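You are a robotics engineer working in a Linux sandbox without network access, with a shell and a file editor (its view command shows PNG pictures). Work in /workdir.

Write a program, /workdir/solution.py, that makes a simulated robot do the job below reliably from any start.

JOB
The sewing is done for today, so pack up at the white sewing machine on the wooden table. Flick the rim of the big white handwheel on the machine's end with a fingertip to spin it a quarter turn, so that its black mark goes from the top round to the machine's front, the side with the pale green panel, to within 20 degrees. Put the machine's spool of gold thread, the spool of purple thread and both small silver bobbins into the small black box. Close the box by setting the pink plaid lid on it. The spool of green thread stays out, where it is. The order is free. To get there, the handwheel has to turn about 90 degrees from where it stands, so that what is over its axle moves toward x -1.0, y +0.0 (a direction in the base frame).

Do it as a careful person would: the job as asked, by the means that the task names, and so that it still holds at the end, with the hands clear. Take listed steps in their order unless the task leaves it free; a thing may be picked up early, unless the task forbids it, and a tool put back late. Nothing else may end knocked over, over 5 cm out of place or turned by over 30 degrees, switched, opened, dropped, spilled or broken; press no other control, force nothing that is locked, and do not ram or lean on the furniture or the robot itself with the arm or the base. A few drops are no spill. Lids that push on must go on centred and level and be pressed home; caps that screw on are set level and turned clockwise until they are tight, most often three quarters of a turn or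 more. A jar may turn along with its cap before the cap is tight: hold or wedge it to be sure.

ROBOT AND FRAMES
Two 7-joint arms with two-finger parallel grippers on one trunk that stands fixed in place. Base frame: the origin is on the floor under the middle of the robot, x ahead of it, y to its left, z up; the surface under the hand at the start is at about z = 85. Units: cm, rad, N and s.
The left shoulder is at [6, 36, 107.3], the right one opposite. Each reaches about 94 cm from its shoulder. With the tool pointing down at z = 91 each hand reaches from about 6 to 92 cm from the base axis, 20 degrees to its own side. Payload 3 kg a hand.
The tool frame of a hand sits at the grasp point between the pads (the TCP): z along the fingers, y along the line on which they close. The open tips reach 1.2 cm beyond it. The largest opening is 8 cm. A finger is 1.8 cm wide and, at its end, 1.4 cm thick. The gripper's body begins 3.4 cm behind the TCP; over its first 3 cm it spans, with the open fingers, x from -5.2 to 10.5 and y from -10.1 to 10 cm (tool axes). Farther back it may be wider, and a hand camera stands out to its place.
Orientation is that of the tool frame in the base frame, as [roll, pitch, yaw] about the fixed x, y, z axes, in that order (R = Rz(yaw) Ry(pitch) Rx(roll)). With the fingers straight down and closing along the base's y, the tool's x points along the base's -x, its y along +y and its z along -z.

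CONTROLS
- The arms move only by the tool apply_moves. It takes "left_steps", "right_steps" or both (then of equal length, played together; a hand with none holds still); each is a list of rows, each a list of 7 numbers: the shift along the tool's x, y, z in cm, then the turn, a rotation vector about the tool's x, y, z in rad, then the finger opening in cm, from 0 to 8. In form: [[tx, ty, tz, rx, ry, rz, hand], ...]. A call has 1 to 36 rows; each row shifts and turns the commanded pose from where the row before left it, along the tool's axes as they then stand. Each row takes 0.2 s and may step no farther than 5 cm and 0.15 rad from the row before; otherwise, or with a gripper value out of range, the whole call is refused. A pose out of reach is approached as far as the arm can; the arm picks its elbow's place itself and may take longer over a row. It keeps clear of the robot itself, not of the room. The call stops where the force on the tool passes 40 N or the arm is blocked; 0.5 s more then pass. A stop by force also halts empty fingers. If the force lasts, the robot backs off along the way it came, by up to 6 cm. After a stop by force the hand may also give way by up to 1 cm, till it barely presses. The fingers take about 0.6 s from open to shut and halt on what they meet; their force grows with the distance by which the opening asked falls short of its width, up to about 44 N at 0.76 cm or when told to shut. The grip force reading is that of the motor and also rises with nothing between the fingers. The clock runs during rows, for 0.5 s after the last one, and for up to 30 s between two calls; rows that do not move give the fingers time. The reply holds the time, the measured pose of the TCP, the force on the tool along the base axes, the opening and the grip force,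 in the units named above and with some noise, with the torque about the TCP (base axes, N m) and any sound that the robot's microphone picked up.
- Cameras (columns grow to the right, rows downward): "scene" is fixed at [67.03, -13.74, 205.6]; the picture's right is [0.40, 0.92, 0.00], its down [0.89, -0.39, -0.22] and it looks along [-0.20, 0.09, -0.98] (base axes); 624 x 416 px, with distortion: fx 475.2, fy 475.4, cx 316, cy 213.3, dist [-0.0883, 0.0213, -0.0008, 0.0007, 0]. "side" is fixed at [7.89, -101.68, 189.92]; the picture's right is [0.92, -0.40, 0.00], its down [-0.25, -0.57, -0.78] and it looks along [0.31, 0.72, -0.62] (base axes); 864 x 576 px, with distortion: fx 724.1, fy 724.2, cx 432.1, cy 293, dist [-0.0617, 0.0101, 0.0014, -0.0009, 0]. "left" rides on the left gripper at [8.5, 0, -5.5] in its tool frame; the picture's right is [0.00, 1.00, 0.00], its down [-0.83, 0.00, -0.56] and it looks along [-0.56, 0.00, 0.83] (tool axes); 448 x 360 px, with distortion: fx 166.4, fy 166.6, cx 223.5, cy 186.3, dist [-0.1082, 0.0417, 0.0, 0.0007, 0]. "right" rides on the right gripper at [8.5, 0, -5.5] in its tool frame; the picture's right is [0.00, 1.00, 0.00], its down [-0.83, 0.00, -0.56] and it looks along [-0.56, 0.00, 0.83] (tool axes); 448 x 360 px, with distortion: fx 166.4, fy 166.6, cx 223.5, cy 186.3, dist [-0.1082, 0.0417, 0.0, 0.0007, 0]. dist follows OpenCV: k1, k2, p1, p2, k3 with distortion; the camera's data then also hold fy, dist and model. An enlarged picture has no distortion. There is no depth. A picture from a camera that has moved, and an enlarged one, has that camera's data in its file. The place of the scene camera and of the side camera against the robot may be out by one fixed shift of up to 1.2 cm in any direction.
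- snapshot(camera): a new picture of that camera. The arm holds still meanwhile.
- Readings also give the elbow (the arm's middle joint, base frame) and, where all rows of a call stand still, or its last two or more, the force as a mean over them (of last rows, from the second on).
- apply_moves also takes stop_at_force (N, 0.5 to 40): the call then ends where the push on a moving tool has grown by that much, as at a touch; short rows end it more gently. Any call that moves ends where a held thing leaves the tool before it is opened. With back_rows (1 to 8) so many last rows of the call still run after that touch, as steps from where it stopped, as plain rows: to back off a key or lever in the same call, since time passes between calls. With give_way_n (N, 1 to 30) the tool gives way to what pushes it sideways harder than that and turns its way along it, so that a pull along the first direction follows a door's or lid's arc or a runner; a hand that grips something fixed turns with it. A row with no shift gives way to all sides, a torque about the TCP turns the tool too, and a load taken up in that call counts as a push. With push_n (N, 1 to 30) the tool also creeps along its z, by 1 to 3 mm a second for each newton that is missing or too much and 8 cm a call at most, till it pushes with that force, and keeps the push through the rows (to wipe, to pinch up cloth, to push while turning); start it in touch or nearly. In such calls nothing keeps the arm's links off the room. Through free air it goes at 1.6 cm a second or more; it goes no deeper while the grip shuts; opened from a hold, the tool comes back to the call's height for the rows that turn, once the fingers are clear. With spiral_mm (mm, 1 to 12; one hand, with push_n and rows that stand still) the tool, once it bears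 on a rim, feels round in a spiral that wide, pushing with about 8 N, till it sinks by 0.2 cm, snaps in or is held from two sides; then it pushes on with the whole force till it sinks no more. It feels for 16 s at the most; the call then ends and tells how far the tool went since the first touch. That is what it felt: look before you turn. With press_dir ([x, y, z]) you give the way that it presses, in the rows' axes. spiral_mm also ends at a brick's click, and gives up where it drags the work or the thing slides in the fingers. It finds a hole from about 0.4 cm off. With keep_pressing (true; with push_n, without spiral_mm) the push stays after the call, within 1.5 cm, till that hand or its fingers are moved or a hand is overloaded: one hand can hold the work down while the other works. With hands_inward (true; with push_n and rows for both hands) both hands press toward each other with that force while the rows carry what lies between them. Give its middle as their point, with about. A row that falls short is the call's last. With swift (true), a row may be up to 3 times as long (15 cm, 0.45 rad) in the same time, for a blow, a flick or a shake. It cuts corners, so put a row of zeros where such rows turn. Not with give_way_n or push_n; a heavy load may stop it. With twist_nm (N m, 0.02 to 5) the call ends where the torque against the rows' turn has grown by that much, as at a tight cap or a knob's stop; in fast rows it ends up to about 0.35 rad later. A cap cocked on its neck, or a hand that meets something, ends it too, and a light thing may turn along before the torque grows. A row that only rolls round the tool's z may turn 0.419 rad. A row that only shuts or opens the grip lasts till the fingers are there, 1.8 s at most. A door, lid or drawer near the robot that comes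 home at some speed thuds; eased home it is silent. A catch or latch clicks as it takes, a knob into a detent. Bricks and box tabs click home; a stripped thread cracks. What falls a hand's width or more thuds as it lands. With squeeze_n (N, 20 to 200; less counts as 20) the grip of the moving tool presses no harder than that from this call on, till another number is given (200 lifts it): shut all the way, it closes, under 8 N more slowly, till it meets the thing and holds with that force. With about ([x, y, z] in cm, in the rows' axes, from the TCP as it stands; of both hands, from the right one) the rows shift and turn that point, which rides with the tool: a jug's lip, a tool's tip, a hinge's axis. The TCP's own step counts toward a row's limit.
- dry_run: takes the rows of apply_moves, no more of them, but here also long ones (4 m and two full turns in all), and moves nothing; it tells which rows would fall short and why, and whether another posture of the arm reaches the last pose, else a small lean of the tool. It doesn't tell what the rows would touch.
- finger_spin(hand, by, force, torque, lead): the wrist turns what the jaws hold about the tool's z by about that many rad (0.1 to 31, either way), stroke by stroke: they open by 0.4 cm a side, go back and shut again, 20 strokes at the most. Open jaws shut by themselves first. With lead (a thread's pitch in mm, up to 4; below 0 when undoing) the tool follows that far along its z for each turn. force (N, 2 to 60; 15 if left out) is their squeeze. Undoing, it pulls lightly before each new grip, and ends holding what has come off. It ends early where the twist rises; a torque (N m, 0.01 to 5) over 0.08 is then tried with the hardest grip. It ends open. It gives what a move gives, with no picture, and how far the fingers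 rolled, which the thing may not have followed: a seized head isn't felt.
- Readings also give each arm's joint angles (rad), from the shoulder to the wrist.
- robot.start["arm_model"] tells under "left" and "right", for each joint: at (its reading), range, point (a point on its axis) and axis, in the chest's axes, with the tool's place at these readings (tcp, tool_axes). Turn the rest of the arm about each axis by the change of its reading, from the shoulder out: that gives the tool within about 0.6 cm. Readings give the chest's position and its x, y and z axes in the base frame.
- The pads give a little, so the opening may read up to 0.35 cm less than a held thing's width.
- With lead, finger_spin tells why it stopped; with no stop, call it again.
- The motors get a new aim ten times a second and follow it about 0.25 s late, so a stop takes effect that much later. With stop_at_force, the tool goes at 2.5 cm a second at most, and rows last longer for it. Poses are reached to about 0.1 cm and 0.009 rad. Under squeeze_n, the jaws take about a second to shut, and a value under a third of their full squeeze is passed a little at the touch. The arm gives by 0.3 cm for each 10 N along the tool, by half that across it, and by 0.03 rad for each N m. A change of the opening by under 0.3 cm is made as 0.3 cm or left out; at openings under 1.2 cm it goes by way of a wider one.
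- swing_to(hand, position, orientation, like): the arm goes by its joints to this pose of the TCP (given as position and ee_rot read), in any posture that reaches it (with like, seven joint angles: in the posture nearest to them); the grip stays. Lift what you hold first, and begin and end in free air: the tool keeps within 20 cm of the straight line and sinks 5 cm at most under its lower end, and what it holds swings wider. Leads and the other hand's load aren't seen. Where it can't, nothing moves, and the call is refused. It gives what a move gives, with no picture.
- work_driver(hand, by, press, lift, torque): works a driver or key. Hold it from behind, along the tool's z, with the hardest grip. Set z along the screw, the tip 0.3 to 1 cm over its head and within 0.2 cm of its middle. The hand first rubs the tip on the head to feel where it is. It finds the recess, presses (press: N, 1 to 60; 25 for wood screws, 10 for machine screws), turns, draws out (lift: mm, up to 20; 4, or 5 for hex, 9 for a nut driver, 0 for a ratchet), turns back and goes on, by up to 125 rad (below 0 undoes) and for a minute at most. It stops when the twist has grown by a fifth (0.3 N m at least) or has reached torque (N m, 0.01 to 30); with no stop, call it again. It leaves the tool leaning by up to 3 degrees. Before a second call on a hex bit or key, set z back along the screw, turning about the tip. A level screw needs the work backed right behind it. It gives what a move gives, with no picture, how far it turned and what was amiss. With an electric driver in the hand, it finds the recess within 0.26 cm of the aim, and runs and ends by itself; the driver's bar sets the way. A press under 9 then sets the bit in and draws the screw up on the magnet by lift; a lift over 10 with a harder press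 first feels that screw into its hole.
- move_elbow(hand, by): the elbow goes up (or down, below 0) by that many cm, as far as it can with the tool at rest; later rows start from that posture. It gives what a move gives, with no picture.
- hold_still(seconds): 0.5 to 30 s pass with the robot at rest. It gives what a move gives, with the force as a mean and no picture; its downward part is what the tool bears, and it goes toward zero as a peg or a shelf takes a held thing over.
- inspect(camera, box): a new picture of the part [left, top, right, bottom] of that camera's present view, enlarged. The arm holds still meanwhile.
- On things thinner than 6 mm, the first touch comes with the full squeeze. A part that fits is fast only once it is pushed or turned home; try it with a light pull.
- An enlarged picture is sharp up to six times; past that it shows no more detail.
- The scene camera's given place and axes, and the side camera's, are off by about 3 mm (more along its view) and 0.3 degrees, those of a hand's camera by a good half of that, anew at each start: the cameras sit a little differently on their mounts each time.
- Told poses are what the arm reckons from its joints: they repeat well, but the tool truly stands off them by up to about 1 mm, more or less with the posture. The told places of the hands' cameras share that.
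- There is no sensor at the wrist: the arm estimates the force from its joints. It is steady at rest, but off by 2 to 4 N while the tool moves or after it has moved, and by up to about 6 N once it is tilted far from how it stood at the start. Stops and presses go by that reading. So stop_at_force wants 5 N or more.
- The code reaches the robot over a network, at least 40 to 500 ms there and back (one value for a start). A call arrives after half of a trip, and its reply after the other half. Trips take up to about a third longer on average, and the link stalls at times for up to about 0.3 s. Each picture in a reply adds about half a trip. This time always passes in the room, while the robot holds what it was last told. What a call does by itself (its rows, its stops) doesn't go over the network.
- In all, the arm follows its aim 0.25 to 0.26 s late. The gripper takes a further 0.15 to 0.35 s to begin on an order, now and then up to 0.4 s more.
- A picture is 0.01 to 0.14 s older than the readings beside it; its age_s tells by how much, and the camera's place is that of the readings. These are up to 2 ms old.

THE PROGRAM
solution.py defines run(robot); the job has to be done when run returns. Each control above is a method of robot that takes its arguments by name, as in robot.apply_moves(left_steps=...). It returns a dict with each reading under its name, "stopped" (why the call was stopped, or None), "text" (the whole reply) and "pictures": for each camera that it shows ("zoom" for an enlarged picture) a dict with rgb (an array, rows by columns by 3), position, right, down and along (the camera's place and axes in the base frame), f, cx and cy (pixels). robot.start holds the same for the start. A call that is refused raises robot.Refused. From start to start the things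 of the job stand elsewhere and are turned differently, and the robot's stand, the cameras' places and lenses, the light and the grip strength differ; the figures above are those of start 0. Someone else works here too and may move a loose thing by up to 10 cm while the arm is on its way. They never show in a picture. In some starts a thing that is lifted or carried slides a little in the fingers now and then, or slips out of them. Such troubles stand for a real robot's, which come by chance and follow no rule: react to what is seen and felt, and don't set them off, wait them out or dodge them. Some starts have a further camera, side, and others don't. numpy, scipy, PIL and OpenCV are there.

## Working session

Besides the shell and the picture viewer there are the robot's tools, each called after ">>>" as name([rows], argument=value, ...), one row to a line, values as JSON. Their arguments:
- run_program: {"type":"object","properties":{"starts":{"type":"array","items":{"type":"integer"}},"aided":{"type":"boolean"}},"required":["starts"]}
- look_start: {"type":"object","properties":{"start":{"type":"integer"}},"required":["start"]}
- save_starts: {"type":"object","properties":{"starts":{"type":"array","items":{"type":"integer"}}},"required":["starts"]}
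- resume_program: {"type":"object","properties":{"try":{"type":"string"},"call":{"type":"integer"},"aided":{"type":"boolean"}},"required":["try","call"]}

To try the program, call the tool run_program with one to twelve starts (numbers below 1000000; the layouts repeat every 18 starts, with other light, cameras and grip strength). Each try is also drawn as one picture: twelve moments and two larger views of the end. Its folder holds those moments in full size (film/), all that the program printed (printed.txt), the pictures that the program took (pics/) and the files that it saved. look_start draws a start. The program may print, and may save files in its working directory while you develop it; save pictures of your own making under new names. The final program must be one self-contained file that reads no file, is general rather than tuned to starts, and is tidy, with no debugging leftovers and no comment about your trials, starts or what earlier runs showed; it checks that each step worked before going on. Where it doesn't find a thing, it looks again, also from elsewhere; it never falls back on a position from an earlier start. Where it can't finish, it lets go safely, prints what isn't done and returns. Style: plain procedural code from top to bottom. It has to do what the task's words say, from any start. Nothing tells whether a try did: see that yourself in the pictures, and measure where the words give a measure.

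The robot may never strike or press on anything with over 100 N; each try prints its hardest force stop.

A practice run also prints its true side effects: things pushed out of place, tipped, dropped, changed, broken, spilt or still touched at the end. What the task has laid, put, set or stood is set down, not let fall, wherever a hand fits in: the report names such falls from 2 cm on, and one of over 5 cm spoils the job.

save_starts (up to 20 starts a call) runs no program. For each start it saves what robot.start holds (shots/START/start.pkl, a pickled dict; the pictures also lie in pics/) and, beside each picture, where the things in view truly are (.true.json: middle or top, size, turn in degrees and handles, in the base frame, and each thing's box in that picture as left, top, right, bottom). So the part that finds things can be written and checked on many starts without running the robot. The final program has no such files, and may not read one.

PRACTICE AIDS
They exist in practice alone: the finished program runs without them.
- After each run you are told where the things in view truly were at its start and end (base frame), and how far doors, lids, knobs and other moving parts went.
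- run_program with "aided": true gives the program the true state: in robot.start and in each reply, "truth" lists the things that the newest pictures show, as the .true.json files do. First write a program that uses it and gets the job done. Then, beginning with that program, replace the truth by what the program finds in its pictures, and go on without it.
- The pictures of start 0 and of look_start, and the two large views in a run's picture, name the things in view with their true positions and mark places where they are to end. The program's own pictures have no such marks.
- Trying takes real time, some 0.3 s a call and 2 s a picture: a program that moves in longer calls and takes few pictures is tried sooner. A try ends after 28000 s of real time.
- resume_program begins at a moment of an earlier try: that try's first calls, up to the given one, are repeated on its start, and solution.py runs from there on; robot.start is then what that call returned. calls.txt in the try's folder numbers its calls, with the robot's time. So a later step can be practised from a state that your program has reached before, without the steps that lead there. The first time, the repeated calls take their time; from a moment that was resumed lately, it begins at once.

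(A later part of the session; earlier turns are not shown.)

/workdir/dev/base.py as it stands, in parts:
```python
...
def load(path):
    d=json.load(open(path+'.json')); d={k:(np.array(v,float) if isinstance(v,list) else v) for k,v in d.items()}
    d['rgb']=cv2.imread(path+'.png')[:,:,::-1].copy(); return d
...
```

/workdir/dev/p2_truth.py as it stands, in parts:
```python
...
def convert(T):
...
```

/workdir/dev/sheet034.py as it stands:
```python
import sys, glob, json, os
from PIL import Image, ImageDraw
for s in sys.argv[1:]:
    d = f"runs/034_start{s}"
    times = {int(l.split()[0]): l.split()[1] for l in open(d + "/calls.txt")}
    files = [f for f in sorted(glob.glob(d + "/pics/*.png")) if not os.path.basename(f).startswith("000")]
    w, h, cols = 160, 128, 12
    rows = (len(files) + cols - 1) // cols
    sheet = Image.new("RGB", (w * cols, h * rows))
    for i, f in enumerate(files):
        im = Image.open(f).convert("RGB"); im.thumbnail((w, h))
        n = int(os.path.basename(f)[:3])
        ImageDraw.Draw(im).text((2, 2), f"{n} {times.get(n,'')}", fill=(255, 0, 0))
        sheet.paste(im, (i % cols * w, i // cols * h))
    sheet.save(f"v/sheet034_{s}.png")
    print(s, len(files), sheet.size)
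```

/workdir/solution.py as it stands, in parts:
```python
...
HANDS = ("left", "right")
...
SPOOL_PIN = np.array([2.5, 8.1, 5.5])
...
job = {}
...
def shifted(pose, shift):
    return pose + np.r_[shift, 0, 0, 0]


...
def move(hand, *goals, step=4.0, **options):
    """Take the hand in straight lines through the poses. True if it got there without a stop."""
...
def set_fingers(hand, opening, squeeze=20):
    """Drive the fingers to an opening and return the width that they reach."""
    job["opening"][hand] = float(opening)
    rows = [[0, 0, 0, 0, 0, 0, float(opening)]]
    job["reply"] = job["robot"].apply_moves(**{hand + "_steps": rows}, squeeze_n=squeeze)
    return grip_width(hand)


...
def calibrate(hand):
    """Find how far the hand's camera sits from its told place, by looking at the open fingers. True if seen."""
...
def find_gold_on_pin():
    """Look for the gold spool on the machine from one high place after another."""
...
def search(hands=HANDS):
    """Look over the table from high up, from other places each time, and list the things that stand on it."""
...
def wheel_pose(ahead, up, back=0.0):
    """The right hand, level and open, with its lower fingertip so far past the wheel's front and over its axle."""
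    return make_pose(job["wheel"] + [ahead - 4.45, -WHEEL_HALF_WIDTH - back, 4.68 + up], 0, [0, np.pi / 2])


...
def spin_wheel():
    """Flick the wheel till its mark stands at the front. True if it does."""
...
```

>>> run_program(starts=[210,211,212,213,214,215,216,217,218,219,220,221], aided=false)

```text
start 210: the program ran to its end; ended at 407 s after 281 calls; force stops 1, the hardest at 40 N; side effects: none; picture: runs/035_start210/film.png
truly, at the start (base frame, cm): handwheel middle [69.0, 6.9, 109.0], turned to -0.0 degrees (shut 0.0, open 360.0); bobbin middle [50.1, 12.7, 85.6], turned -96.0 degrees; black pin box middle [27.2, -9.4, 87.6], turned -22.0 degrees; bobbin middle [43.2, 5.5, 85.6], turned -18.0 degrees; gold topstitching thread middle [71.5, 15.0, 116.6], turned -90.0 degrees; thread spool middle [38.4, -32.5, 87.1], turned -95.0 degrees; plaid box lid middle [27.8, 4.1, 86.2], turned 7.0 degrees; stitch dial middle [58.5, 16.7, 107.2], turned to -40.0 degrees (shut -40.0, open 40.0)
truly, at the end (base frame, cm): handwheel middle [69.0, 6.9, 109.0], turned to 80.5 degrees (shut 0.0, open 360.0); bobbin middle [24.0, -9.3, 86.0], turned 146.0 degrees; black pin box middle [27.1, -9.5, 87.6], turned -23.0 degrees; bobbin middle [25.1, -6.9, 86.0], turned -124.0 degrees; gold topstitching thread middle [27.7, -8.5, 87.5], turned -121.0 degrees; thread spool middle [26.0, -10.5, 87.5], turned 151.0 degrees; plaid box lid middle [27.0, -9.6, 89.6], turned -23.0 degrees; stitch dial middle [58.5, 16.7, 107.2], turned to -40.0 degrees (shut -40.0, open 40.0)
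truly, parts that move: handwheel turns from 0 (shut) to 360 (open) degrees: -0 at the start, -0 to 80.5 on the way, 80.5 at the end; stitch dial turns from -40 (shut) to 40 (open) degrees: -40 at the start, -40 to -40 on the way, -40 at the end; iron heat dial turns from 0 (shut) to 270 (open) degrees: 0 at the start, 0 to 0 on the way, 0 at the end; presser foot lever turns from 0 (shut) to 45 (open) degrees: 0 at the start, 0 to 0 on the way, 0 at the end; presser foot slides from 0 (shut) to 10 (open) mm: 0 at the start, 0 to 0 on the way, 0 at the end; sewing machine power key slides from 0 (shut) to 2 (open) mm: -0 at the start, -0 to -0 on the way, -0 at the end
All done.

start 211: the program ran to its end; ended at 419 s after 260 calls; force stops 0; side effects: none; picture: runs/035_start211/film.png
truly, at the start (base frame, cm): handwheel middle [79.0, 1.9, 109.0], turned to -0.0 degrees (shut 0.0, open 360.0); bobbin middle [49.1, -4.2, 85.6], turned -4.0 degrees; black pin box middle [36.5, -12.4, 87.6], turned -43.0 degrees; bobbin middle [42.3, 19.7, 85.6], turned -105.0 degrees; gold topstitching thread middle [81.5, 10.0, 116.6], turned -90.0 degrees; thread spool middle [34.7, -3.7, 87.1], turned 27.0 degrees; plaid box lid middle [32.6, 10.0, 86.2], turned 75.0 degrees; stitch dial middle [68.5, 11.7, 107.2], turned to -40.0 degrees (shut -40.0, open 40.0)
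truly, at the end (base frame, cm): handwheel middle [79.0, 1.9, 109.0], turned to 90.9 degrees (shut 0.0, open 360.0); bobbin middle [34.1, -11.7, 86.0], turned 10.0 degrees; black pin box middle [37.4, -12.6, 87.6], turned -44.0 degrees; bobbin middle [36.2, -9.8, 86.0], turned 127.0 degrees; gold topstitching thread middle [38.6, -12.0, 87.5], turned -15.0 degrees; thread spool middle [36.2, -13.1, 87.5], turned 120.0 degrees; plaid box lid middle [37.3, -12.6, 89.6], turned 136.0 degrees
truly, parts that move: handwheel turns from 0 (shut) to 360 (open) degrees: -0 at the start, -0 to 99.1 on the way, 90.9 at the end; stitch dial turns from -40 (shut) to 40 (open) degrees: -40 at the start, -40 to -40 on the way, -40 at the end; iron heat dial turns from 0 (shut) to 270 (open) degrees: 0 at the start, 0 to 0 on the way, 0 at the end; presser foot lever turns from 0 (shut) to 45 (open) degrees: 0 at the start, 0 to 0 on the way, 0 at the end
All done.

start 212: the program ran to its end; ended at 472 s after 286 calls; force stops 1, the hardest at 40 N; side effects: none; picture: runs/035_start212/film.png
truly, at the start (base frame, cm): handwheel middle [69.0, -3.1, 109.0], turned to -0.0 degrees (shut 0.0, open 360.0); bobbin middle [41.5, -4.8, 85.6], turned -17.0 degrees; black pin box middle [23.2, 1.8, 87.6], turned 143.0 degrees; bobbin middle [55.9, 29.3, 85.6], turned 23.0 degrees; gold topstitching thread middle [71.5, 5.0, 116.6], turned -90.0 degrees; thread spool middle [24.0, -7.2, 87.1], turned -177.0 degrees; plaid box lid middle [30.1, 15.2, 86.2], turned 56.0 degrees; stitch dial middle [58.5, 6.7, 107.2], turned to -40.0 degrees (shut -40.0, open 40.0); presser foot lever middle [62.0, 24.9, 103.2], turned to 0.0 degrees (shut 0.0, open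 45.0)
truly, at the end (base frame, cm): handwheel middle [69.0, -3.1, 109.0], turned to 88.4 degrees (shut 0.0, open 360.0); bobbin middle [22.4, 4.7, 86.0], turned -16.0 degrees; black pin box middle [23.8, 1.8, 87.6], turned 143.0 degrees; bobbin middle [20.8, 2.7, 86.0], turned 80.0 degrees; gold topstitching thread middle [25.2, 2.1, 87.5], turned -37.0 degrees; thread spool middle [22.7, 1.0, 87.5], turned -154.0 degrees; plaid box lid middle [23.8, 1.8, 89.6], turned 143.0 degrees
truly, parts that move: handwheel turns from 0 (shut) to 360 (open) degrees: -0 at the start, -0 to 88.4 on the way, 88.4 at the end; stitch dial turns from -40 (shut) to 40 (open) degrees: -40 at the start, -40 to -40 on the way, -40 at the end; presser foot lever turns from 0 (shut) to 45 (open) degrees: 0 at the start, 0 to 0 on the way, 0 at the end; start and stop key slides from 0 (shut) to 2 (open) mm: -0 at the start, -0 to -0 on the way, -0 at the end; iron heat dial turns from 0 (shut) to 270 (open) degrees: 0 at the start, 0 to 0 on the way, 0 at the end
All done.

start 213: the program ran to its end; ended at 458 s after 299 calls; force stops 0; side effects: none; picture: runs/035_start213/film.png
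truly, at the start (base frame, cm): handwheel middle [74.0, 6.9, 109.0], turned to -0.0 degrees (shut 0.0, open 360.0); bobbin middle [41.4, 18.5, 85.6], turned -62.0 degrees; black pin box middle [28.6, -10.2, 87.6], turned -130.0 degrees; bobbin middle [46.7, 24.9, 85.6], turned -74.0 degrees; gold topstitching thread middle [76.5, 15.0, 116.6], turned -90.0 degrees; thread spool middle [35.8, -26.6, 87.1], turned 116.0 degrees; plaid box lid middle [29.7, 7.9, 86.2], turned -101.0 degrees; stitch dial middle [63.5, 16.7, 107.2], turned to -40.0 degrees (shut -40.0, open 40.0)
truly, at the end (base frame, cm): handwheel middle [74.0, 6.9, 109.0], turned to 87.2 degrees (shut 0.0, open 360.0); bobbin middle [31.6, -8.2, 86.0], turned -103.0 degrees; black pin box middle [28.6, -9.8, 87.6], turned -130.0 degrees; bobbin middle [29.6, -6.5, 86.0], turned -121.0 degrees; gold topstitching thread middle [28.1, -8.3, 87.5], turned -100.0 degrees; thread spool middle [28.9, -11.1, 87.5], turned 76.0 degrees; plaid box lid middle [28.6, -9.7, 89.6], turned -130.0 degrees
truly, parts that move: handwheel turns from 0 (shut) to 360 (open) degrees: -0 at the start, -0 to 87.2 on the way, 87.2 at the end; stitch dial turns from -40 (shut) to 40 (open) degrees: -40 at the start, -40 to -40 on the way, -40 at the end; sewing machine power key slides from 0 (shut) to 2 (open) mm: -0 at the start, -0 to -0 on the way, -0 at the end; iron heat dial turns from 0 (shut) to 270 (open) degrees: 0 at the start, 0 to 0 on the way, 0 at the end; presser foot lever turns from 0 (shut) to 45 (open) degrees: 0 at the start, 0 to 0 on the way, 0 at the end; start and stop key slides from 0 (shut) to 2 (open) mm: -0 at the start, -0 to -0 on the way, -0 at the end; presser foot slides from 0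 (shut) to 10 (open) mm: 0 at the start, 0 to 0 on the way, 0 at the end
All done.

start 214: the program ran to its end; ended at 399 s after 277 calls; force stops 1, the hardest at 40 N; side effects: none; picture: runs/035_start214/film.png
truly, at the start (base frame, cm): handwheel middle [69.0, 1.9, 109.0], turned to -0.0 degrees (shut 0.0, open 360.0); bobbin middle [55.6, 31.3, 85.6], turned 42.0 degrees; black pin box middle [22.9, -3.1, 87.6], turned -93.0 degrees; bobbin middle [34.5, 0.5, 85.6], turned 138.0 degrees; gold topstitching thread middle [71.5, 10.0, 116.6], turned -90.0 degrees; thread spool middle [44.7, -32.2, 87.1], turned 159.0 degrees; plaid box lid middle [29.8, 13.1, 86.2], turned -146.0 degrees; stitch dial middle [58.5, 11.7, 107.2], turned to -40.0 degrees (shut -40.0, open 40.0); presser foot lever middle [62.0, 29.9, 103.2], turned to 0.0 degrees (shut 0.0, open 45.0)
truly, at the end (base frame, cm): handwheel middle [69.0, 1.9, 109.0], turned to 86.6 degrees (shut 0.0, open 360.0); bobbin middle [22.2, -0.2, 86.0], turned 41.0 degrees; black pin box middle [23.3, -3.2, 87.6], turned -93.0 degrees; bobbin middle [25.1, -0.4, 86.0], turned 98.0 degrees; gold topstitching thread middle [24.4, -4.3, 87.5], turned -93.0 degrees; thread spool middle [22.0, -2.5, 87.5], turned 157.0 degrees; plaid box lid middle [23.2, -3.3, 89.6], turned -93.0 degrees
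truly, parts that move: handwheel turns from 0 (shut) to 360 (open) degrees: -0 at the start, -0 to 86.6 on the way, 86.6 at the end; stitch dial turns from -40 (shut) to 40 (open) degrees: -40 at the start, -40 to -40 on the way, -40 at the end; presser foot lever turns from 0 (shut) to 45 (open) degrees: 0 at the start, 0 to 0 on the way, 0 at the end; start and stop key slides from 0 (shut) to 2 (open) mm: -0 at the start, -0 to -0 on the way, -0 at the end; sewing machine power key slides from 0 (shut) to 2 (open) mm: -0 at the start, -0 to -0 on the way, -0 at the end; iron heat dial turns from 0 (shut) to 270 (open) degrees: 0 at the start, 0 to 0 on the way, 0 at the end
All done.

start 215: the program ran to its end; ended at 444 s after 266 calls; force stops 0; side effects: none; picture: runs/035_start215/film.png
truly, at the start (base frame, cm): handwheel middle [69.0, 1.9, 109.0], turned to -0.0 degrees (shut 0.0, open 360.0); bobbin middle [52.9, 28.4, 85.6], turned -53.0 degrees; black pin box middle [35.7, -5.9, 87.6], turned 2.0 degrees; bobbin middle [39.8, 27.7, 85.6], turned 49.0 degrees; gold topstitching thread middle [71.5, 10.0, 116.6], turned -90.0 degrees; thread spool middle [27.1, -33.8, 87.1], turned -33.0 degrees; plaid box lid middle [28.6, 17.9, 86.2], turned 128.0 degrees; stitch dial middle [58.5, 11.7, 107.2], turned to -40.0 degrees (shut -40.0, open 40.0); presser foot lever middle [62.0, 29.9, 103.2], turned to 0.0 degrees (shut 0.0, open 45.0); sewing machine middle [67.9, 22.4, 102.2], turned -90.0 degrees
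truly, at the end (base frame, cm): handwheel middle [69.0, 1.9, 109.0], turned to 80.0 degrees (shut 0.0, open 360.0); bobbin middle [39.1, -4.3, 86.0], turned -133.0 degrees; black pin box middle [36.1, -5.5, 87.6], turned 2.0 degrees; bobbin middle [39.2, -6.7, 86.0], turned -43.0 degrees; gold topstitching thread middle [35.2, -6.6, 87.5], turned 162.0 degrees; thread spool middle [36.8, -4.3, 87.5], turned 44.0 degrees; plaid box lid middle [36.1, -5.5, 89.6], turned -178.0 degrees
truly, parts that move: handwheel turns from 0 (shut) to 360 (open) degrees: -0 at the start, -0 to 80 on the way, 80 at the end; stitch dial turns from -40 (shut) to 40 (open) degrees: -40 at the start, -40 to -40 on the way, -40 at the end; presser foot lever turns from 0 (shut) to 45 (open) degrees: 0 at the start, 0 to 0 on the way, 0 at the end; start and stop key slides from 0 (shut) to 2 (open) mm: -0 at the start, -0 to -0 on the way, -0 at the end; presser foot slides from 0 (shut) to 10 (open) mm: 0 at the start, 0 to 0 on the way, 0 at the end; sewing machine power key slides from 0 (shut) to 2 (open) mm: -0 at the start, -0 to -0 on the way, -0 at the end; iron heat dial turns from 0 (shut) to 270 (open) degrees: 0 at the start, 0 to 0 on the way, 0 at the end
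All done.

start 216: the program ran to its end; ended at 370 s after 253 calls; force stops 1, the hardest at 40 N; side effects: none; picture: runs/035_start216/film.png
truly, at the start (base frame, cm): handwheel middle [79.0, 1.9, 109.0], turned to -0.0 degrees (shut 0.0, open 360.0); bobbin middle [65.6, 31.3, 85.6], turned 40.0 degrees; black pin box middle [35.5, -3.4, 87.6], turned 7.0 degrees; bobbin middle [51.9, 14.0, 85.6], turned 64.0 degrees; gold topstitching thread middle [81.5, 10.0, 116.6], turned -90.0 degrees; thread spool middle [49.5, -40.4, 87.1], turned 118.0 degrees; plaid box lid middle [42.1, 10.9, 86.2], turned 122.0 degrees; stitch dial middle [68.5, 11.7, 107.2], turned to -40.0 degrees (shut -40.0, open 40.0)
truly, at the end (base frame, cm): handwheel middle [79.0, 1.9, 109.0], turned to 80.7 degrees (shut 0.0, open 360.0); bobbin middle [37.9, -2.1, 86.0], turned -37.0 degrees; black pin box middle [35.0, -3.8, 87.6], turned 8.0 degrees; bobbin middle [38.2, -4.4, 86.0], turned -19.0 degrees; gold topstitching thread middle [34.0, -3.0, 87.5], turned 46.0 degrees; thread spool middle [36.0, -5.0, 87.5], turned -144.0 degrees; plaid box lid middle [35.0, -3.8, 89.6], turned -173.0 degrees
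truly, parts that move: handwheel turns from 0 (shut) to 360 (open) degrees: -0 at the start, -0 to 80.7 on the way, 80.7 at the end; stitch dial turns from -40 (shut) to 40 (open) degrees: -40 at the start, -40 to -40 on the way, -40 at the end; iron heat dial turns from 0 (shut) to 270 (open) degrees: 0 at the start, 0 to 0 on the way, 0 at the end; presser foot lever turns from 0 (shut) to 45 (open) degrees: 0 at the start, 0 to 0 on the way, 0 at the end; sewing machine power key slides from 0 (shut) to 2 (open) mm: -0 at the start, -0 to -0 on the way, -0 at the end
All done.

start 217: the program ran to its end; ended at 348 s after 240 calls; force stops 0; side effects: none; picture: runs/035_start217/film.png
truly, at the start (base frame, cm): handwheel middle [74.0, 1.9, 109.0], turned to -0.0 degrees (shut 0.0, open 360.0); bobbin middle [47.9, 10.9, 85.6], turned 25.0 degrees; black pin box middle [41.5, -4.0, 87.6], turned 100.0 degrees; bobbin middle [59.1, 23.9, 85.6], turned -102.0 degrees; gold topstitching thread middle [76.5, 10.0, 116.6], turned -90.0 degrees; thread spool middle [51.7, -36.9, 87.1], turned -115.0 degrees; plaid box lid middle [49.5, 21.6, 86.2], turned -59.0 degrees
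truly, at the end (base frame, cm): handwheel middle [74.0, 1.9, 109.0], turned to 84.9 degrees (shut 0.0, open 360.0); bobbin middle [41.4, -1.5, 86.0], turned 37.0 degrees; black pin box middle [41.1, -4.4, 87.6], turned 100.0 degrees; bobbin middle [39.0, -2.0, 86.0], turned -90.0 degrees; gold topstitching thread middle [40.0, -5.3, 87.5], turned -49.0 degrees; thread spool middle [42.3, -3.8, 87.5], turned -95.0 degrees; plaid box lid middle [41.2, -4.4, 89.6], turned -79.0 degrees
truly, parts that move: handwheel turns from 0 (shut) to 360 (open) degrees: -0 at the start, -0 to 84.9 on the way, 84.9 at the end; stitch dial turns from -40 (shut) to 40 (open) degrees: -40 at the start, -40 to -40 on the way, -40 at the end; iron heat dial turns from 0 (shut) to 270 (open) degrees: 0 at the start, 0 to 0 on the way, 0 at the end; presser foot lever turns from 0 (shut) to 45 (open) degrees: 0 at the start, 0 to 0 on the way, 0 at the end; sewing machine power key slides from 0 (shut) to 2 (open) mm: -0 at the start, -0 to -0 on the way, -0 at the end
All done.

start 218: the program ran to its end; ended at 406 s after 269 calls; force stops 0; side effects: none; picture: runs/035_start218/film.png
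truly, at the start (base frame, cm): handwheel middle [79.0, 1.9, 109.0], turned to -0.0 degrees (shut 0.0, open 360.0); bobbin middle [65.1, 6.5, 85.6], turned -62.0 degrees; black pin box middle [32.8, -3.1, 87.6], turned 179.0 degrees; bobbin middle [37.7, 24.6, 85.6], turned -3.0 degrees; gold topstitching thread middle [81.5, 10.0, 116.6], turned -90.0 degrees; thread spool middle [31.1, -16.7, 87.1], turned 19.0 degrees; plaid box lid middle [38.5, 7.5, 86.2], turned -81.0 degrees
truly, at the end (base frame, cm): handwheel middle [79.0, 1.9, 109.0], turned to 83.5 degrees (shut 0.0, open 360.0); bobbin middle [35.6, -2.3, 86.0], turned -154.0 degrees; black pin box middle [32.5, -3.4, 87.6], turned 179.0 degrees; bobbin middle [35.5, -4.8, 86.0], turned -100.0 degrees; gold topstitching thread middle [33.2, -2.1, 87.5], turned 29.0 degrees; thread spool middle [31.5, -4.6, 87.5], turned 17.0 degrees; plaid box lid middle [32.5, -3.4, 89.6], turned -1.0 degrees
truly, parts that move: handwheel turns from 0 (shut) to 360 (open) degrees: -0 at the start, -0 to 83.5 on the way, 83.5 at the end; stitch dial turns from -40 (shut) to 40 (open) degrees: -40 at the start, -40 to -40 on the way, -40 at the end; sewing machine power key slides from 0 (shut) to 2 (open) mm: -0 at the start, -0 to -0 on the way, -0 at the end; iron heat dial turns from 0 (shut) to 270 (open) degrees: 0 at the start, 0 to 0 on the way, 0 at the end; presser foot lever turns from 0 (shut) to 45 (open) degrees: 0 at the start, 0 to 0 on the way, 0 at the end
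All done.

start 219: the program ran to its end; ended at 400 s after 276 calls; force stops 1, the hardest at 40 N; side effects: none; picture: runs/035_start219/film.png
truly, at the start (base frame, cm): handwheel middle [69.0, -3.1, 109.0], turned to -0.0 degrees (shut 0.0, open 360.0); bobbin middle [51.9, 2.5, 85.6], turned 18.0 degrees; black pin box middle [36.0, -6.3, 87.6], turned 115.0 degrees; bobbin middle [45.0, -2.4, 85.6], turned 76.0 degrees; gold topstitching thread middle [71.5, 5.0, 116.6], turned -90.0 degrees; thread spool middle [27.4, -8.1, 87.1], turned -52.0 degrees; plaid box lid middle [24.8, 8.1, 86.2], turned 165.0 degrees; stitch dial middle [58.5, 6.7, 107.2], turned to -40.0 degrees (shut -40.0, open 40.0)
truly, at the end (base frame, cm): handwheel middle [69.0, -3.1, 109.0], turned to 85.7 degrees (shut 0.0, open 360.0); bobbin middle [32.9, -4.3, 86.0], turned 20.0 degrees; black pin box middle [35.5, -6.3, 87.6], turned 115.0 degrees; bobbin middle [35.3, -3.2, 86.0], turned 70.0 degrees; gold topstitching thread middle [37.2, -6.7, 87.5], turned -20.0 degrees; thread spool middle [34.2, -6.4, 87.5], turned 34.0 degrees; plaid box lid middle [35.6, -6.2, 89.6], turned 115.0 degrees
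truly, parts that move: handwheel turns from 0 (shut) to 360 (open) degrees: -0 at the start, -0 to 85.7 on the way, 85.7 at the end; stitch dial turns from -40 (shut) to 40 (open) degrees: -40 at the start, -40 to -40 on the way, -40 at the end; presser foot lever turns from 0 (shut) to 45 (open) degrees: 0 at the start, 0 to 0 on the way, 0 at the end; start and stop key slides from 0 (shut) to 2 (open) mm: -0 at the start, -0 to -0 on the way, -0 at the end; iron heat dial turns from 0 (shut) to 270 (open) degrees: 0 at the start, 0 to 0 on the way, 0 at the end; sewing machine power key slides from 0 (shut) to 2 (open) mm: -0 at the start, -0 to -0 on the way, -0 at the end
All done.

start 220: the program ran to its end; ended at 427 s after 295 calls; force stops 0; side effects: none; picture: runs/035_start220/film.png
truly, at the start (base frame, cm): handwheel middle [69.0, 1.9, 109.0], turned to -0.0 degrees (shut 0.0, open 360.0); bobbin middle [55.5, 8.6, 85.6], turned 166.0 degrees; black pin box middle [23.8, -8.8, 87.6], turned -152.0 degrees; bobbin middle [31.3, 24.9, 85.6], turned 1.0 degrees; gold topstitching thread middle [71.5, 10.0, 116.6], turned -90.0 degrees; thread spool middle [31.7, -19.3, 87.1], turned -65.0 degrees; plaid box lid middle [25.1, 6.0, 86.2], turned -4.0 degrees; stitch dial middle [58.5, 11.7, 107.2], turned to -40.0 degrees (shut -40.0, open 40.0); presser foot lever middle [62.0, 29.9, 103.2], turned to 0.0 degrees (shut 0.0, open 45.0); sewing machine middle [67.9, 22.4, 102.2], turned -90.0 degrees
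truly, at the end (base frame, cm): handwheel middle [69.0, 1.9, 109.0], turned to 83.1 degrees (shut 0.0, open 360.0); bobbin middle [25.7, -6.7, 86.0], turned 109.0 degrees; black pin box middle [23.7, -9.2, 87.6], turned -153.0 degrees; bobbin middle [26.8, -8.8, 86.0], turned -72.0 degrees; gold topstitching thread middle [24.8, -10.1, 87.5], turned -123.0 degrees; thread spool middle [22.3, -8.8, 87.5], turned -68.0 degrees; plaid box lid middle [23.7, -9.2, 89.6], turned 28.0 degrees
truly, parts that move: handwheel turns from 0 (shut) to 360 (open) degrees: -0 at the start, -0 to 83.1 on the way, 83.1 at the end; stitch dial turns from -40 (shut) to 40 (open) degrees: -40 at the start, -40 to -40 on the way, -40 at the end; presser foot lever turns from 0 (shut) to 45 (open) degrees: 0 at the start, 0 to 0 on the way, 0 at the end; start and stop key slides from 0 (shut) to 2 (open) mm: -0 at the start, -0 to -0 on the way, -0 at the end; iron heat dial turns from 0 (shut) to 270 (open) degrees: 0 at the start, 0 to 0 on the way, 0 at the end; sewing machine power key slides from 0 (shut) to 2 (open) mm: -0 at the start, -0 to -0 on the way, -0 at the end
All done.

start 221: the program ran to its end; ended at 400 s after 268 calls; force stops 0; side effects: none; picture: runs/035_start221/film.png
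truly, at the start (base frame, cm): handwheel middle [69.0, 6.9, 109.0], turned to -0.0 degrees (shut 0.0, open 360.0); bobbin middle [27.9, 19.7, 85.6], turned -94.0 degrees; black pin box middle [22.0, -5.4, 87.6], turned -95.0 degrees; bobbin middle [55.3, 12.2, 85.6], turned 40.0 degrees; gold topstitching thread middle [71.5, 15.0, 116.6], turned -90.0 degrees; thread spool middle [39.5, -4.7, 87.1], turned -160.0 degrees; plaid box lid middle [38.1, 12.6, 86.2], turned 171.0 degrees; stitch dial middle [58.5, 16.7, 107.2], turned to -40.0 degrees (shut -40.0, open 40.0); presser foot lever middle [62.0, 34.9, 103.2], turned to 0.0 degrees (shut 0.0, open 45.0)
truly, at the end (base frame, cm): handwheel middle [69.0, 6.9, 109.0], turned to 82.7 degrees (shut 0.0, open 360.0); bobbin middle [23.2, -2.0, 86.0], turned -103.0 degrees; black pin box middle [21.8, -4.9, 87.6], turned -94.0 degrees; bobbin middle [20.3, -1.8, 86.0], turned -17.0 degrees; gold topstitching thread middle [20.5, -5.8, 87.5], turned -50.0 degrees; thread spool middle [23.1, -4.3, 87.5], turned -75.0 degrees; plaid box lid middle [21.8, -4.9, 89.6], turned 86.0 degrees; stitch dial middle [58.6, 16.7, 107.2], turned to -40.0 degrees (shut -40.0, open 40.0)
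truly, parts that move: handwheel turns from 0 (shut) to 360 (open) degrees: -0 at the start, -0 to 82.7 on the way, 82.7 at the end; stitch dial turns from -40 (shut) to 40 (open) degrees: -40 at the start, -40 to -40 on the way, -40 at the end; presser foot lever turns from 0 (shut) to 45 (open) degrees: 0 at the start, 0 to 0 on the way, 0 at the end; iron heat dial turns from 0 (shut) to 270 (open) degrees: 0 at the start, 0 to 0 on the way, 0 at the end; sewing machine power key slides from 0 (shut) to 2 (open) mm: -0 at the start, -0 to -0 on the way, -0 at the end
All done.
```

```bash
cd /workdir; for s in 210 212 214 216 219 211 215; do echo "== $s"; awk 'NF>4' runs/035_start$s/calls.txt | head -5; cat runs/035_start$s/printed.txt; sed -n 24,42p runs/035_start$s/calls.txt | awk '{printf "%s:%s:%s ", $1,$2,substr($4,1,5)}'; echo; done; sed -i 's/034_start/035_start/; s/sheet034/sheet035/' dev/sheet034.py; python dev/sheet034.py 210 211 212 213 214 215 216 217 218 219 220 221; ls -l runs/035_start210 | head; diff <(sed -n '/^def flick/,/^def spin_wheel/p' runs/034_start200/solution.py) <(sed -n '/^def flick/,/^def spin_wheel/p' solution.py) && echo flick-same
```

```text
== 210
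All done.
24:37.2:hold_ 25:37.3:inspe 26:39.1:apply 27:40.5:apply 28:41.8:apply 29:42.8:apply 30:43.9:hold_ 31:44.0:inspe 32:45.4:apply 33:46.9:apply 34:48.0:apply 35:49.1:apply 36:50.2:hold_ 37:50.3:inspe 38:54.3:apply 39:57.2:apply 40:58.6:apply 41:59.7:hold_ 42:59.8:inspe 
== 212
All done.
24:44.5:hold_ 25:44.8:inspe 26:46.7:apply 27:48.2:apply 28:49.6:apply 29:50.9:apply 30:52.2:hold_ 31:52.6:inspe 32:54.3:apply 33:55.9:apply 34:57.3:apply 35:58.5:apply 36:59.9:hold_ 37:60.2:inspe 38:62.7:apply 39:65.0:apply 40:66.5:apply 41:67.7:apply 42:69.0:hold_ 
== 214
All done.
24:37.2:hold_ 25:37.4:inspe 26:39.1:apply 27:40.5:apply 28:41.8:apply 29:42.9:apply 30:44.0:hold_ 31:44.2:inspe 32:45.8:apply 33:47.3:apply 34:48.6:apply 35:49.7:apply 36:50.8:hold_ 37:51.0:inspe 38:52.5:apply 39:54.0:apply 40:55.3:apply 41:56.4:apply 42:57.5:hold_ 
== 216
All done.
24:38.7:hold_ 25:38.8:inspe 26:40.5:apply 27:41.9:apply 28:43.1:apply 29:44.8:apply 30:45.9:hold_ 31:46.0:inspe 32:47.4:apply 33:48.7:apply 34:50.0:apply 35:51.2:apply 36:52.2:hold_ 37:52.3:inspe 38:56.6:apply 39:58.9:apply 40:60.6:apply 41:61.7:hold_ 42:61.8:inspe 
== 219
All done.
24:24.0:inspe 25:24.4:inspe 26:24.8:inspe 27:25.2:inspe 28:46.8:apply 29:48.0:hold_ 30:48.3:inspe 31:50.1:apply 32:51.5:apply 33:53.0:apply 34:54.2:apply 35:55.4:hold_ 36:55.7:inspe 37:57.3:apply 38:58.9:apply 39:60.2:apply 40:61.4:apply 41:62.6:hold_ 42:62.9:inspe 
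== 211
All done.
24:38.5:hold_ 25:38.7:inspe 26:40.9:apply 27:43.2:apply 28:44.5:apply 29:45.8:apply 30:47.1:hold_ 31:47.3:inspe 32:48.8:apply 33:50.5:apply 34:51.8:apply 35:53.1:apply 36:54.3:hold_ 37:54.5:inspe 38:58.9:apply 39:61.0:apply 40:63.0:apply 41:64.2:hold_ 42:64.5:inspe 
== 215
All done.
24:45.1:hold_ 25:45.5:inspe 26:47.5:apply 27:49.0:apply 28:50.5:apply 29:51.9:apply 30:53.2:hold_ 31:53.5:inspe 32:57.4:apply 33:60.0:apply 34:61.7:apply 35:63.0:hold_ 36:63.3:inspe 37:65.3:apply 38:66.6:hold_ 39:67.0:inspe 40:68.3:apply 41:71.0:apply 42:72.8:apply 
210 71 (1920, 768)
211 69 (1920, 768)
212 64 (1920, 768)
213 81 (1920, 896)
214 64 (1920, 768)
215 63 (1920, 768)
216 60 (1920, 640)
217 59 (1920, 640)
218 63 (1920, 768)
219 64 (1920, 768)
220 64 (1920, 768)
221 62 (1920, 768)
total 1556
-rw-r--r-- 1 agent agent    6218 Jan  1  1970 calls.txt
drwxr-xr-x 2 agent agent    4096 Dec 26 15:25 film
-rw-r--r-- 1 agent agent 1496595 Jan  1  1970 film.png
drwxr-xr-x 2 agent agent    4096 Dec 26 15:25 pics
-rw-r--r-- 1 agent agent      10 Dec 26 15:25 printed.txt
-rw-r--r-- 1 agent agent   71994 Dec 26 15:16 solution.py
flick-same
```

```bash
cd /workdir; python - <<'EOF'
import glob, json, os
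from PIL import Image, ImageDraw
sheet=Image.new("RGB",(6*200,6*160))
for i,s in enumerate(range(210,222)):
    k=0
    for f in sorted(glob.glob(f"runs/035_start{s}/pics/*_zoom.json")):
        d=json.load(open(f))
        if abs(d["along"][2])<0.7 and d["along"][1]>0.5 and int(os.path.basename(f)[:3])<70 and k<3:
            im=Image.open(f[:-4]+"png").convert("RGB"); im.thumbnail((200,160))
            ImageDraw.Draw(im).text((2,2),f"{s} {os.path.basename(f)[:3]}",fill=(255,0,0))
            sheet.paste(im,((i%2*3+k)*200,i//2*160)); k+=1
sheet.save("v/wheels035.png")
EOF
cat src/9_dev.py | head -80; git -C /workdir log --oneline 2>/dev/null | head -3; ls dev
```

```text
import pickle, sys
LOG=[]
NAMES={'black pin box':'box','plaid box lid':'lid','bobbin':'bobbin','gold topstitching thread':'spool','thread spool':'spool'}
def truths(kind=None):
    return [dict(kind=NAMES[t['name']],at=np.array([*t['centre'][:2],t['foot_top_z'][0]]),yaw=np.radians(t['yaw']),tilt=t['tilt'],centre=np.array(t['centre'])) for t in job['reply'].get('truth') or [] if t['name'] in NAMES and kind in (None,NAMES[t['name']])]
def log_picture(hand,point,reply):
    r=job['reply']; pose=measured(hand); p=dict(reply['pictures']['zoom']); r['truth']=reply.get('truth')
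    LOG.append(dict(tag=sys._getframe(2).f_code.co_name,hand=hand,pic=p,pose=pose,width=grip_width(hand),truth=r.get('truth'),point=point,time=r['time'],position=pose[:3]+tool_axes(pose)@job['lens'][hand]['mount']))
def log_search():
    T=[t for l in LOG[-8:] for t in (l['truth'] or []) if t['name'] in NAMES]
    def err(th): return min([np.linalg.norm(th['at'][:2]-t['centre'][:2]) for t in T]+[99])
    print('   SEARCH t',job['reply']['time'],'#%d'%len(LOG),' '.join('%s(%.0f,%.0f|%.2f%s)'%(t['thread'] or t['kind'],*t['at'][:2],t['score'],' ERR %.1f'%err(t) if T and err(t)>0.7 and t['thread']!='green' and t['at'][2]<100 else '') for t in job['things']))
def log_seen(thing,seen):
    T=truths(seen['kind']); e=min([np.linalg.norm(t['centre']-middle_of(seen)) for t in T]+[99]) if T else 0
    if np.linalg.norm(thing['at']-seen['at'])>1 or e>0.35 or thing['thread']!=seen['thread'] or seen['lean'].any(): print('   seen',seen['thread'] or seen['kind'],'lean',seen['lean'].round(2),thing['at'].round(1),'->',seen['at'].round(1),'score %.2f err %.2f'%(seen['score'],e),'t',job['reply']['time'],'#%d'%(len(LOG)-1))
def log_held(hand,kind,place,frame,score):
    c=place+frame[:,2]*SIZE[kind][2]/2; T=truths(kind); e=min([np.linalg.norm(t['centre']-c) for t in T]+[99]) if T else 0; p=measured(hand); rel=(place-p[:3])@tool_axes(p)-UP*HANG[kind]
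    if e>0.35 or score<0.45 or np.linalg.norm(rel)>0.4: print('   held',kind,'rel',rel.round(2),'tilt %.2f score %.2f err %.2f'%(np.arccos(frame[2,2]),score,e),'t',job['reply']['time'],'#%d'%(len(LOG)-1))
def log_wall(box,score):
    T=truths('box'); e=np.linalg.norm(T[0]['at']-box['at']) if T else 0
    if score<0.36 or e>0.5: print('   wall score %.2f box err %.2f'%(score,e),'t',job['reply']['time'],'#%d'%(len(LOG)-1))
def log_wheel(place,score,mark):
    T=[t for t in job['reply'].get('truth') or [] if t['name']=='handwheel']
    print('   wheel %.0f (%d) score %.2f'%(np.degrees(np.angle(mark.sum())),len(mark),score),'moved',(place-job['wheel']).round(1),*(('err',(place-T[0]['centre']).round(2),T[0]['now']) if T else ()))
def trace(tag,hand,kind):
    p=measured(hand); c=truths(kind); stop=(job['reply']['stopped'] or '')[:60]
    if not c:
        if stop or tag in('blocked','take failed','set aside'): print('  ',tag,hand[0],kind,'w',grip_width(hand),'at',p[:3].round(1),'t',job['reply']['time'],stop)
        return
    t=min(c,key=lambda t:np.linalg.norm(t['centre']-p[:3])); rel=tool_axes(p).T@(t['centre']-p[:3]); last=job.get('rel'); job['rel']=rel
    quiet=(tag in('lifted','down','over','level','seat') and last is not None and np.linalg.norm(rel-last)<0.3) or (tag.endswith('0.00') and np.hypot(*rel[:2])<0.3)
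    if stop or not quiet: print('  ',tag,hand[0],kind,'rel',rel.round(1),'tilt',t['tilt'],'w',grip_width(hand),'at',p[:3].round(1),'t',job['reply']['time'],stop)
FAULTS={}
def inject(hand,kind,when):
    if not FAULTS.get(kind): return
    mode=FAULTS[kind].pop(0)
    if mode is None: return
    rng=job.setdefault('rng',np.random.default_rng(int(job['robot'].start['pictures']['left']['rgb'].sum())))
    W=job['wheel']; box=things_of('box')[0]; rise(hand)
    for _ in range(80):
        at={'table':np.r_[W[0]+rng.uniform(-38,-26),rng.uniform(-15,15),85],'edge':np.r_[W[0]-rng.uniform(20.5,22.5),W[1]-rng.uniform(5,16),85],
            'board':np.r_[W[0]-rng.uniform(15,19),W[1]-rng.uniform(8,18),86.6],'box':box['at']+np.r_[rng.uniform(-1,1,2)*[2,2],0]+UP*3,
            'rim':box['at']+np.r_[rng.uniform(2.5,5.5)*heading(rng.uniform(0,6.3)),0]+UP*3,
            'near':box['at']+np.r_[rng.uniform(4,9.5)*heading(rng.uniform(0,6.3)),0]}[mode]
        gap=distance_to_things(at[None]+UP)[0]-SIZE[kind][1]/2
        if mode in('table','edge','board') and gap<3 or mode=='near' and not 0.3<gap<1.2: continue
        l=-rng.uniform(0.6,1.0)*(kind=='spool')*(mode!='box' or 0.7)*(mode!='board' or rng.random()<.5); yaw=job['aim'][hand][3]+rng.uniform(-1.5,1.5)
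        if kind=='bobbin' and mode in('table','edge'): l=-1.0
        if mode=='near' and kind=='lid': yaw=yaws_for(hand,np.arctan2(*(at-box['at'])[1::-1])+np.pi/2,np.pi)[0]
        p=make_pose(at+UP*(HANG[kind]+(0.3 if mode=='near' else 3)),yaw,l*heading(yaw))
        if mode=='near' and kind=='lid' and distance_to_things(at+UP+border(SIZE[kind][:2]/2,16)[0]@turn(UP*yaw).T).min()<0.3: continue
        if mode=='near' and kind=='lid': p[2]+=2.0
        if (mode=='near' or choose_way(hand,[[at_height(p,101),p]],4.0,None,0.3)) and travel(hand,at_height(p,101)):
            feel_toward(hand,p); break
    set_fingers(hand,8.0 if kind=='lid' else 4.5); job['reply']=job['robot'].hold_still(seconds=1.5)
    move(hand,make_pose(np.r_[job['aim'][hand][:2],103],job['aim'][hand][3])); set_fingers(hand,0.0)
    look(hand,np.r_[job['aim'][hand][:2],85],16)
    T=sorted(truths(kind),key=lambda t:np.linalg.norm(t['centre']-job['aim'][hand][:3]))
    print('   INJECT',kind,mode,p[:3].round(1),'now',T and (T[0]['centre'].tolist(),T[0]['tilt']),'#%d'%(len(LOG)-1))
MOVES=[]
class Spy:
    def __init__(s,r): s.r=r
    def __getattr__(s,n):
        f=getattr(s.r,n)
        if n not in('apply_moves','swing_to','move_elbow'): return f
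        def g(**k):
            r=f(**k); MOVES.append(dict({a:b for a,b in r.items() if a not in('pictures','text')},call=n,args=k,who=[sys._getframe(i).f_code.co_name for i in (2,3)])); return r
        return g
real_run=run
def run(robot):
    try: real_run(Spy(robot))
    finally: print('t',job['reply']['time'],[(c['kind'][0],*c['at'][:2].round(1).tolist()) for c in job['contents']]); pickle.dump(dict(log=LOG,moves=MOVES,lens=job['lens'],wheel=job.get('wheel'),start={k:v for k,v in robot.start.items() if k!='pictures'}),open('log.pkl','wb'))
aided_v1.py
base.py
cal.pkl
camerr.pkl
e1.py
e2.py
e3.py
e4.py
e5.py
e6.py
e7.py
e8.py
e9.py
e_close.py
e_col.py
e_fall.py
e_gold.py
e_held.py
e_survey.py
elb.py
elb2.py
ev_close.py
ev_held.py
ev_survey.py
fake.py
fake_v.py
fake_w.py
final_v034.py
final_v035.py
g.py
h.py
joint.py
joint2.py
mont.py
p1_motion.py
p2_truth.py
p3_first.py
p3_job.py
p4_devrun.py
proto.py
scatter.py
sheet034.py
slips.py
src_v023
src_v034
t.py
t1.py
t10.py
t11.py
t12.py
t13.py
t14.py
t15.py
t16.py
t17.py
t18.py
t2.py
t3.py
t4.py
t5.py
t6.py
t7.py
t8.py
t9.py
v1_core.py
v2_find.py
wb.py
```

View /workdir/v/wheels035.png

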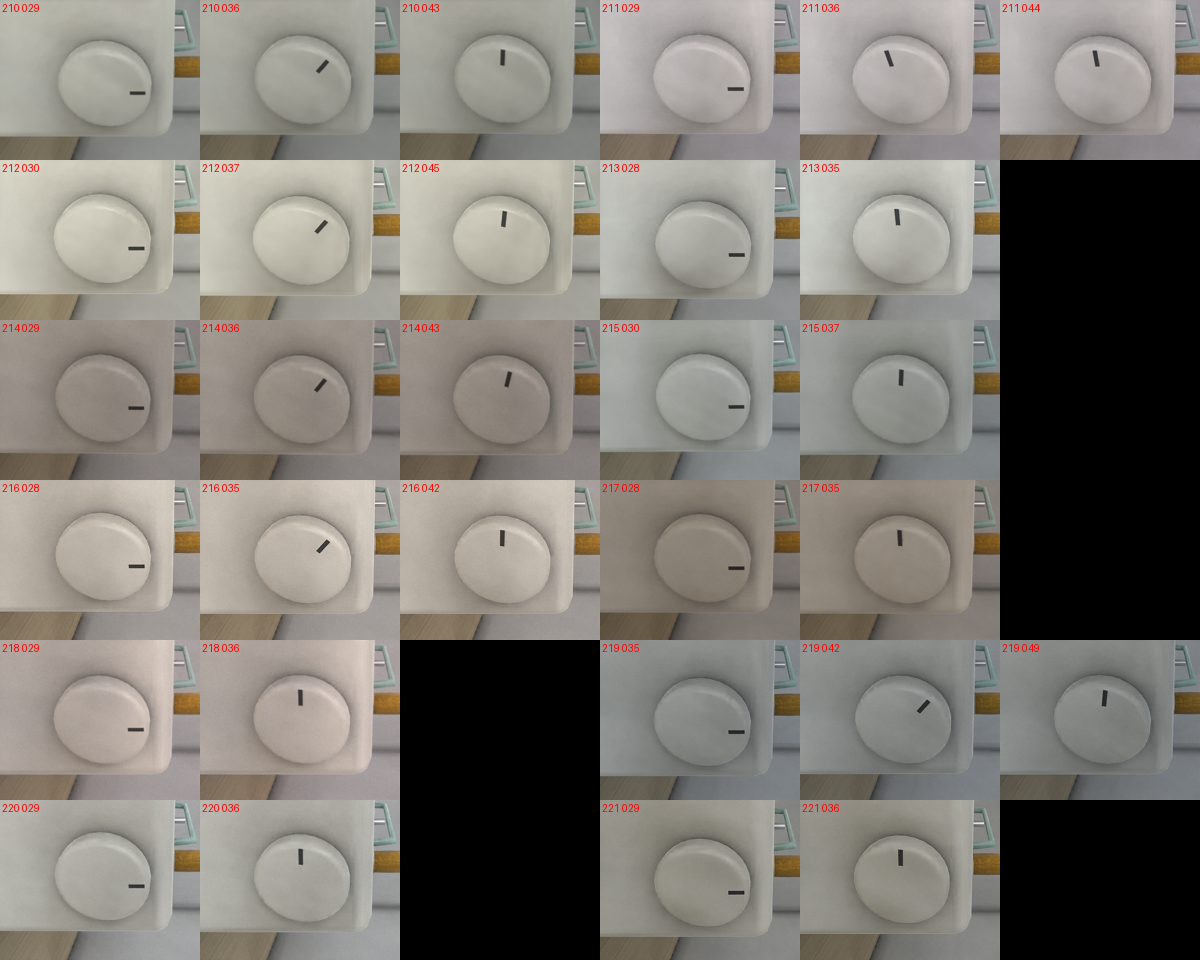

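```bash
cd /workdir; cat > dev/wheel_only.py <<'EOF'

def do_job(done):
    for hand in HANDS:
        set_fingers(hand, 8.0)
        if not calibrate(hand):
            move(hand, shifted(job["aim"][hand], [-5, 0, 0]) + [0, 0, 0, 0, 0.3, 0])
            calibrate(hand)
    gold = find_gold_on_pin()
    job["things"], job["wheel"] = [gold], gold["at"] - SPOOL_PIN
    search()
    n=len(MOVES)
    done["wheel"] = spin_wheel()
    for m in MOVES[n:]:
        if 'flick' in m['who']:
            rel=np.array(m['right_position'])-wheel_pose(0,0)[:3]
            print('   F',m['time'],'rows',len(m['args']['right_steps']),'rel',rel.round(2),'f',m['right_ft_force'],'q',np.round(m['right_joint angles'],2),'|',(m['stopped'] or '')[:400],m.get('sound'))
    job["wheel"]=None
EOF
cat src/[1-9]_*.py dev/wheel_only.py > solution.py; python -m pyflakes solution.py | head
```

```text
python3.13: No module named pyflakes
```

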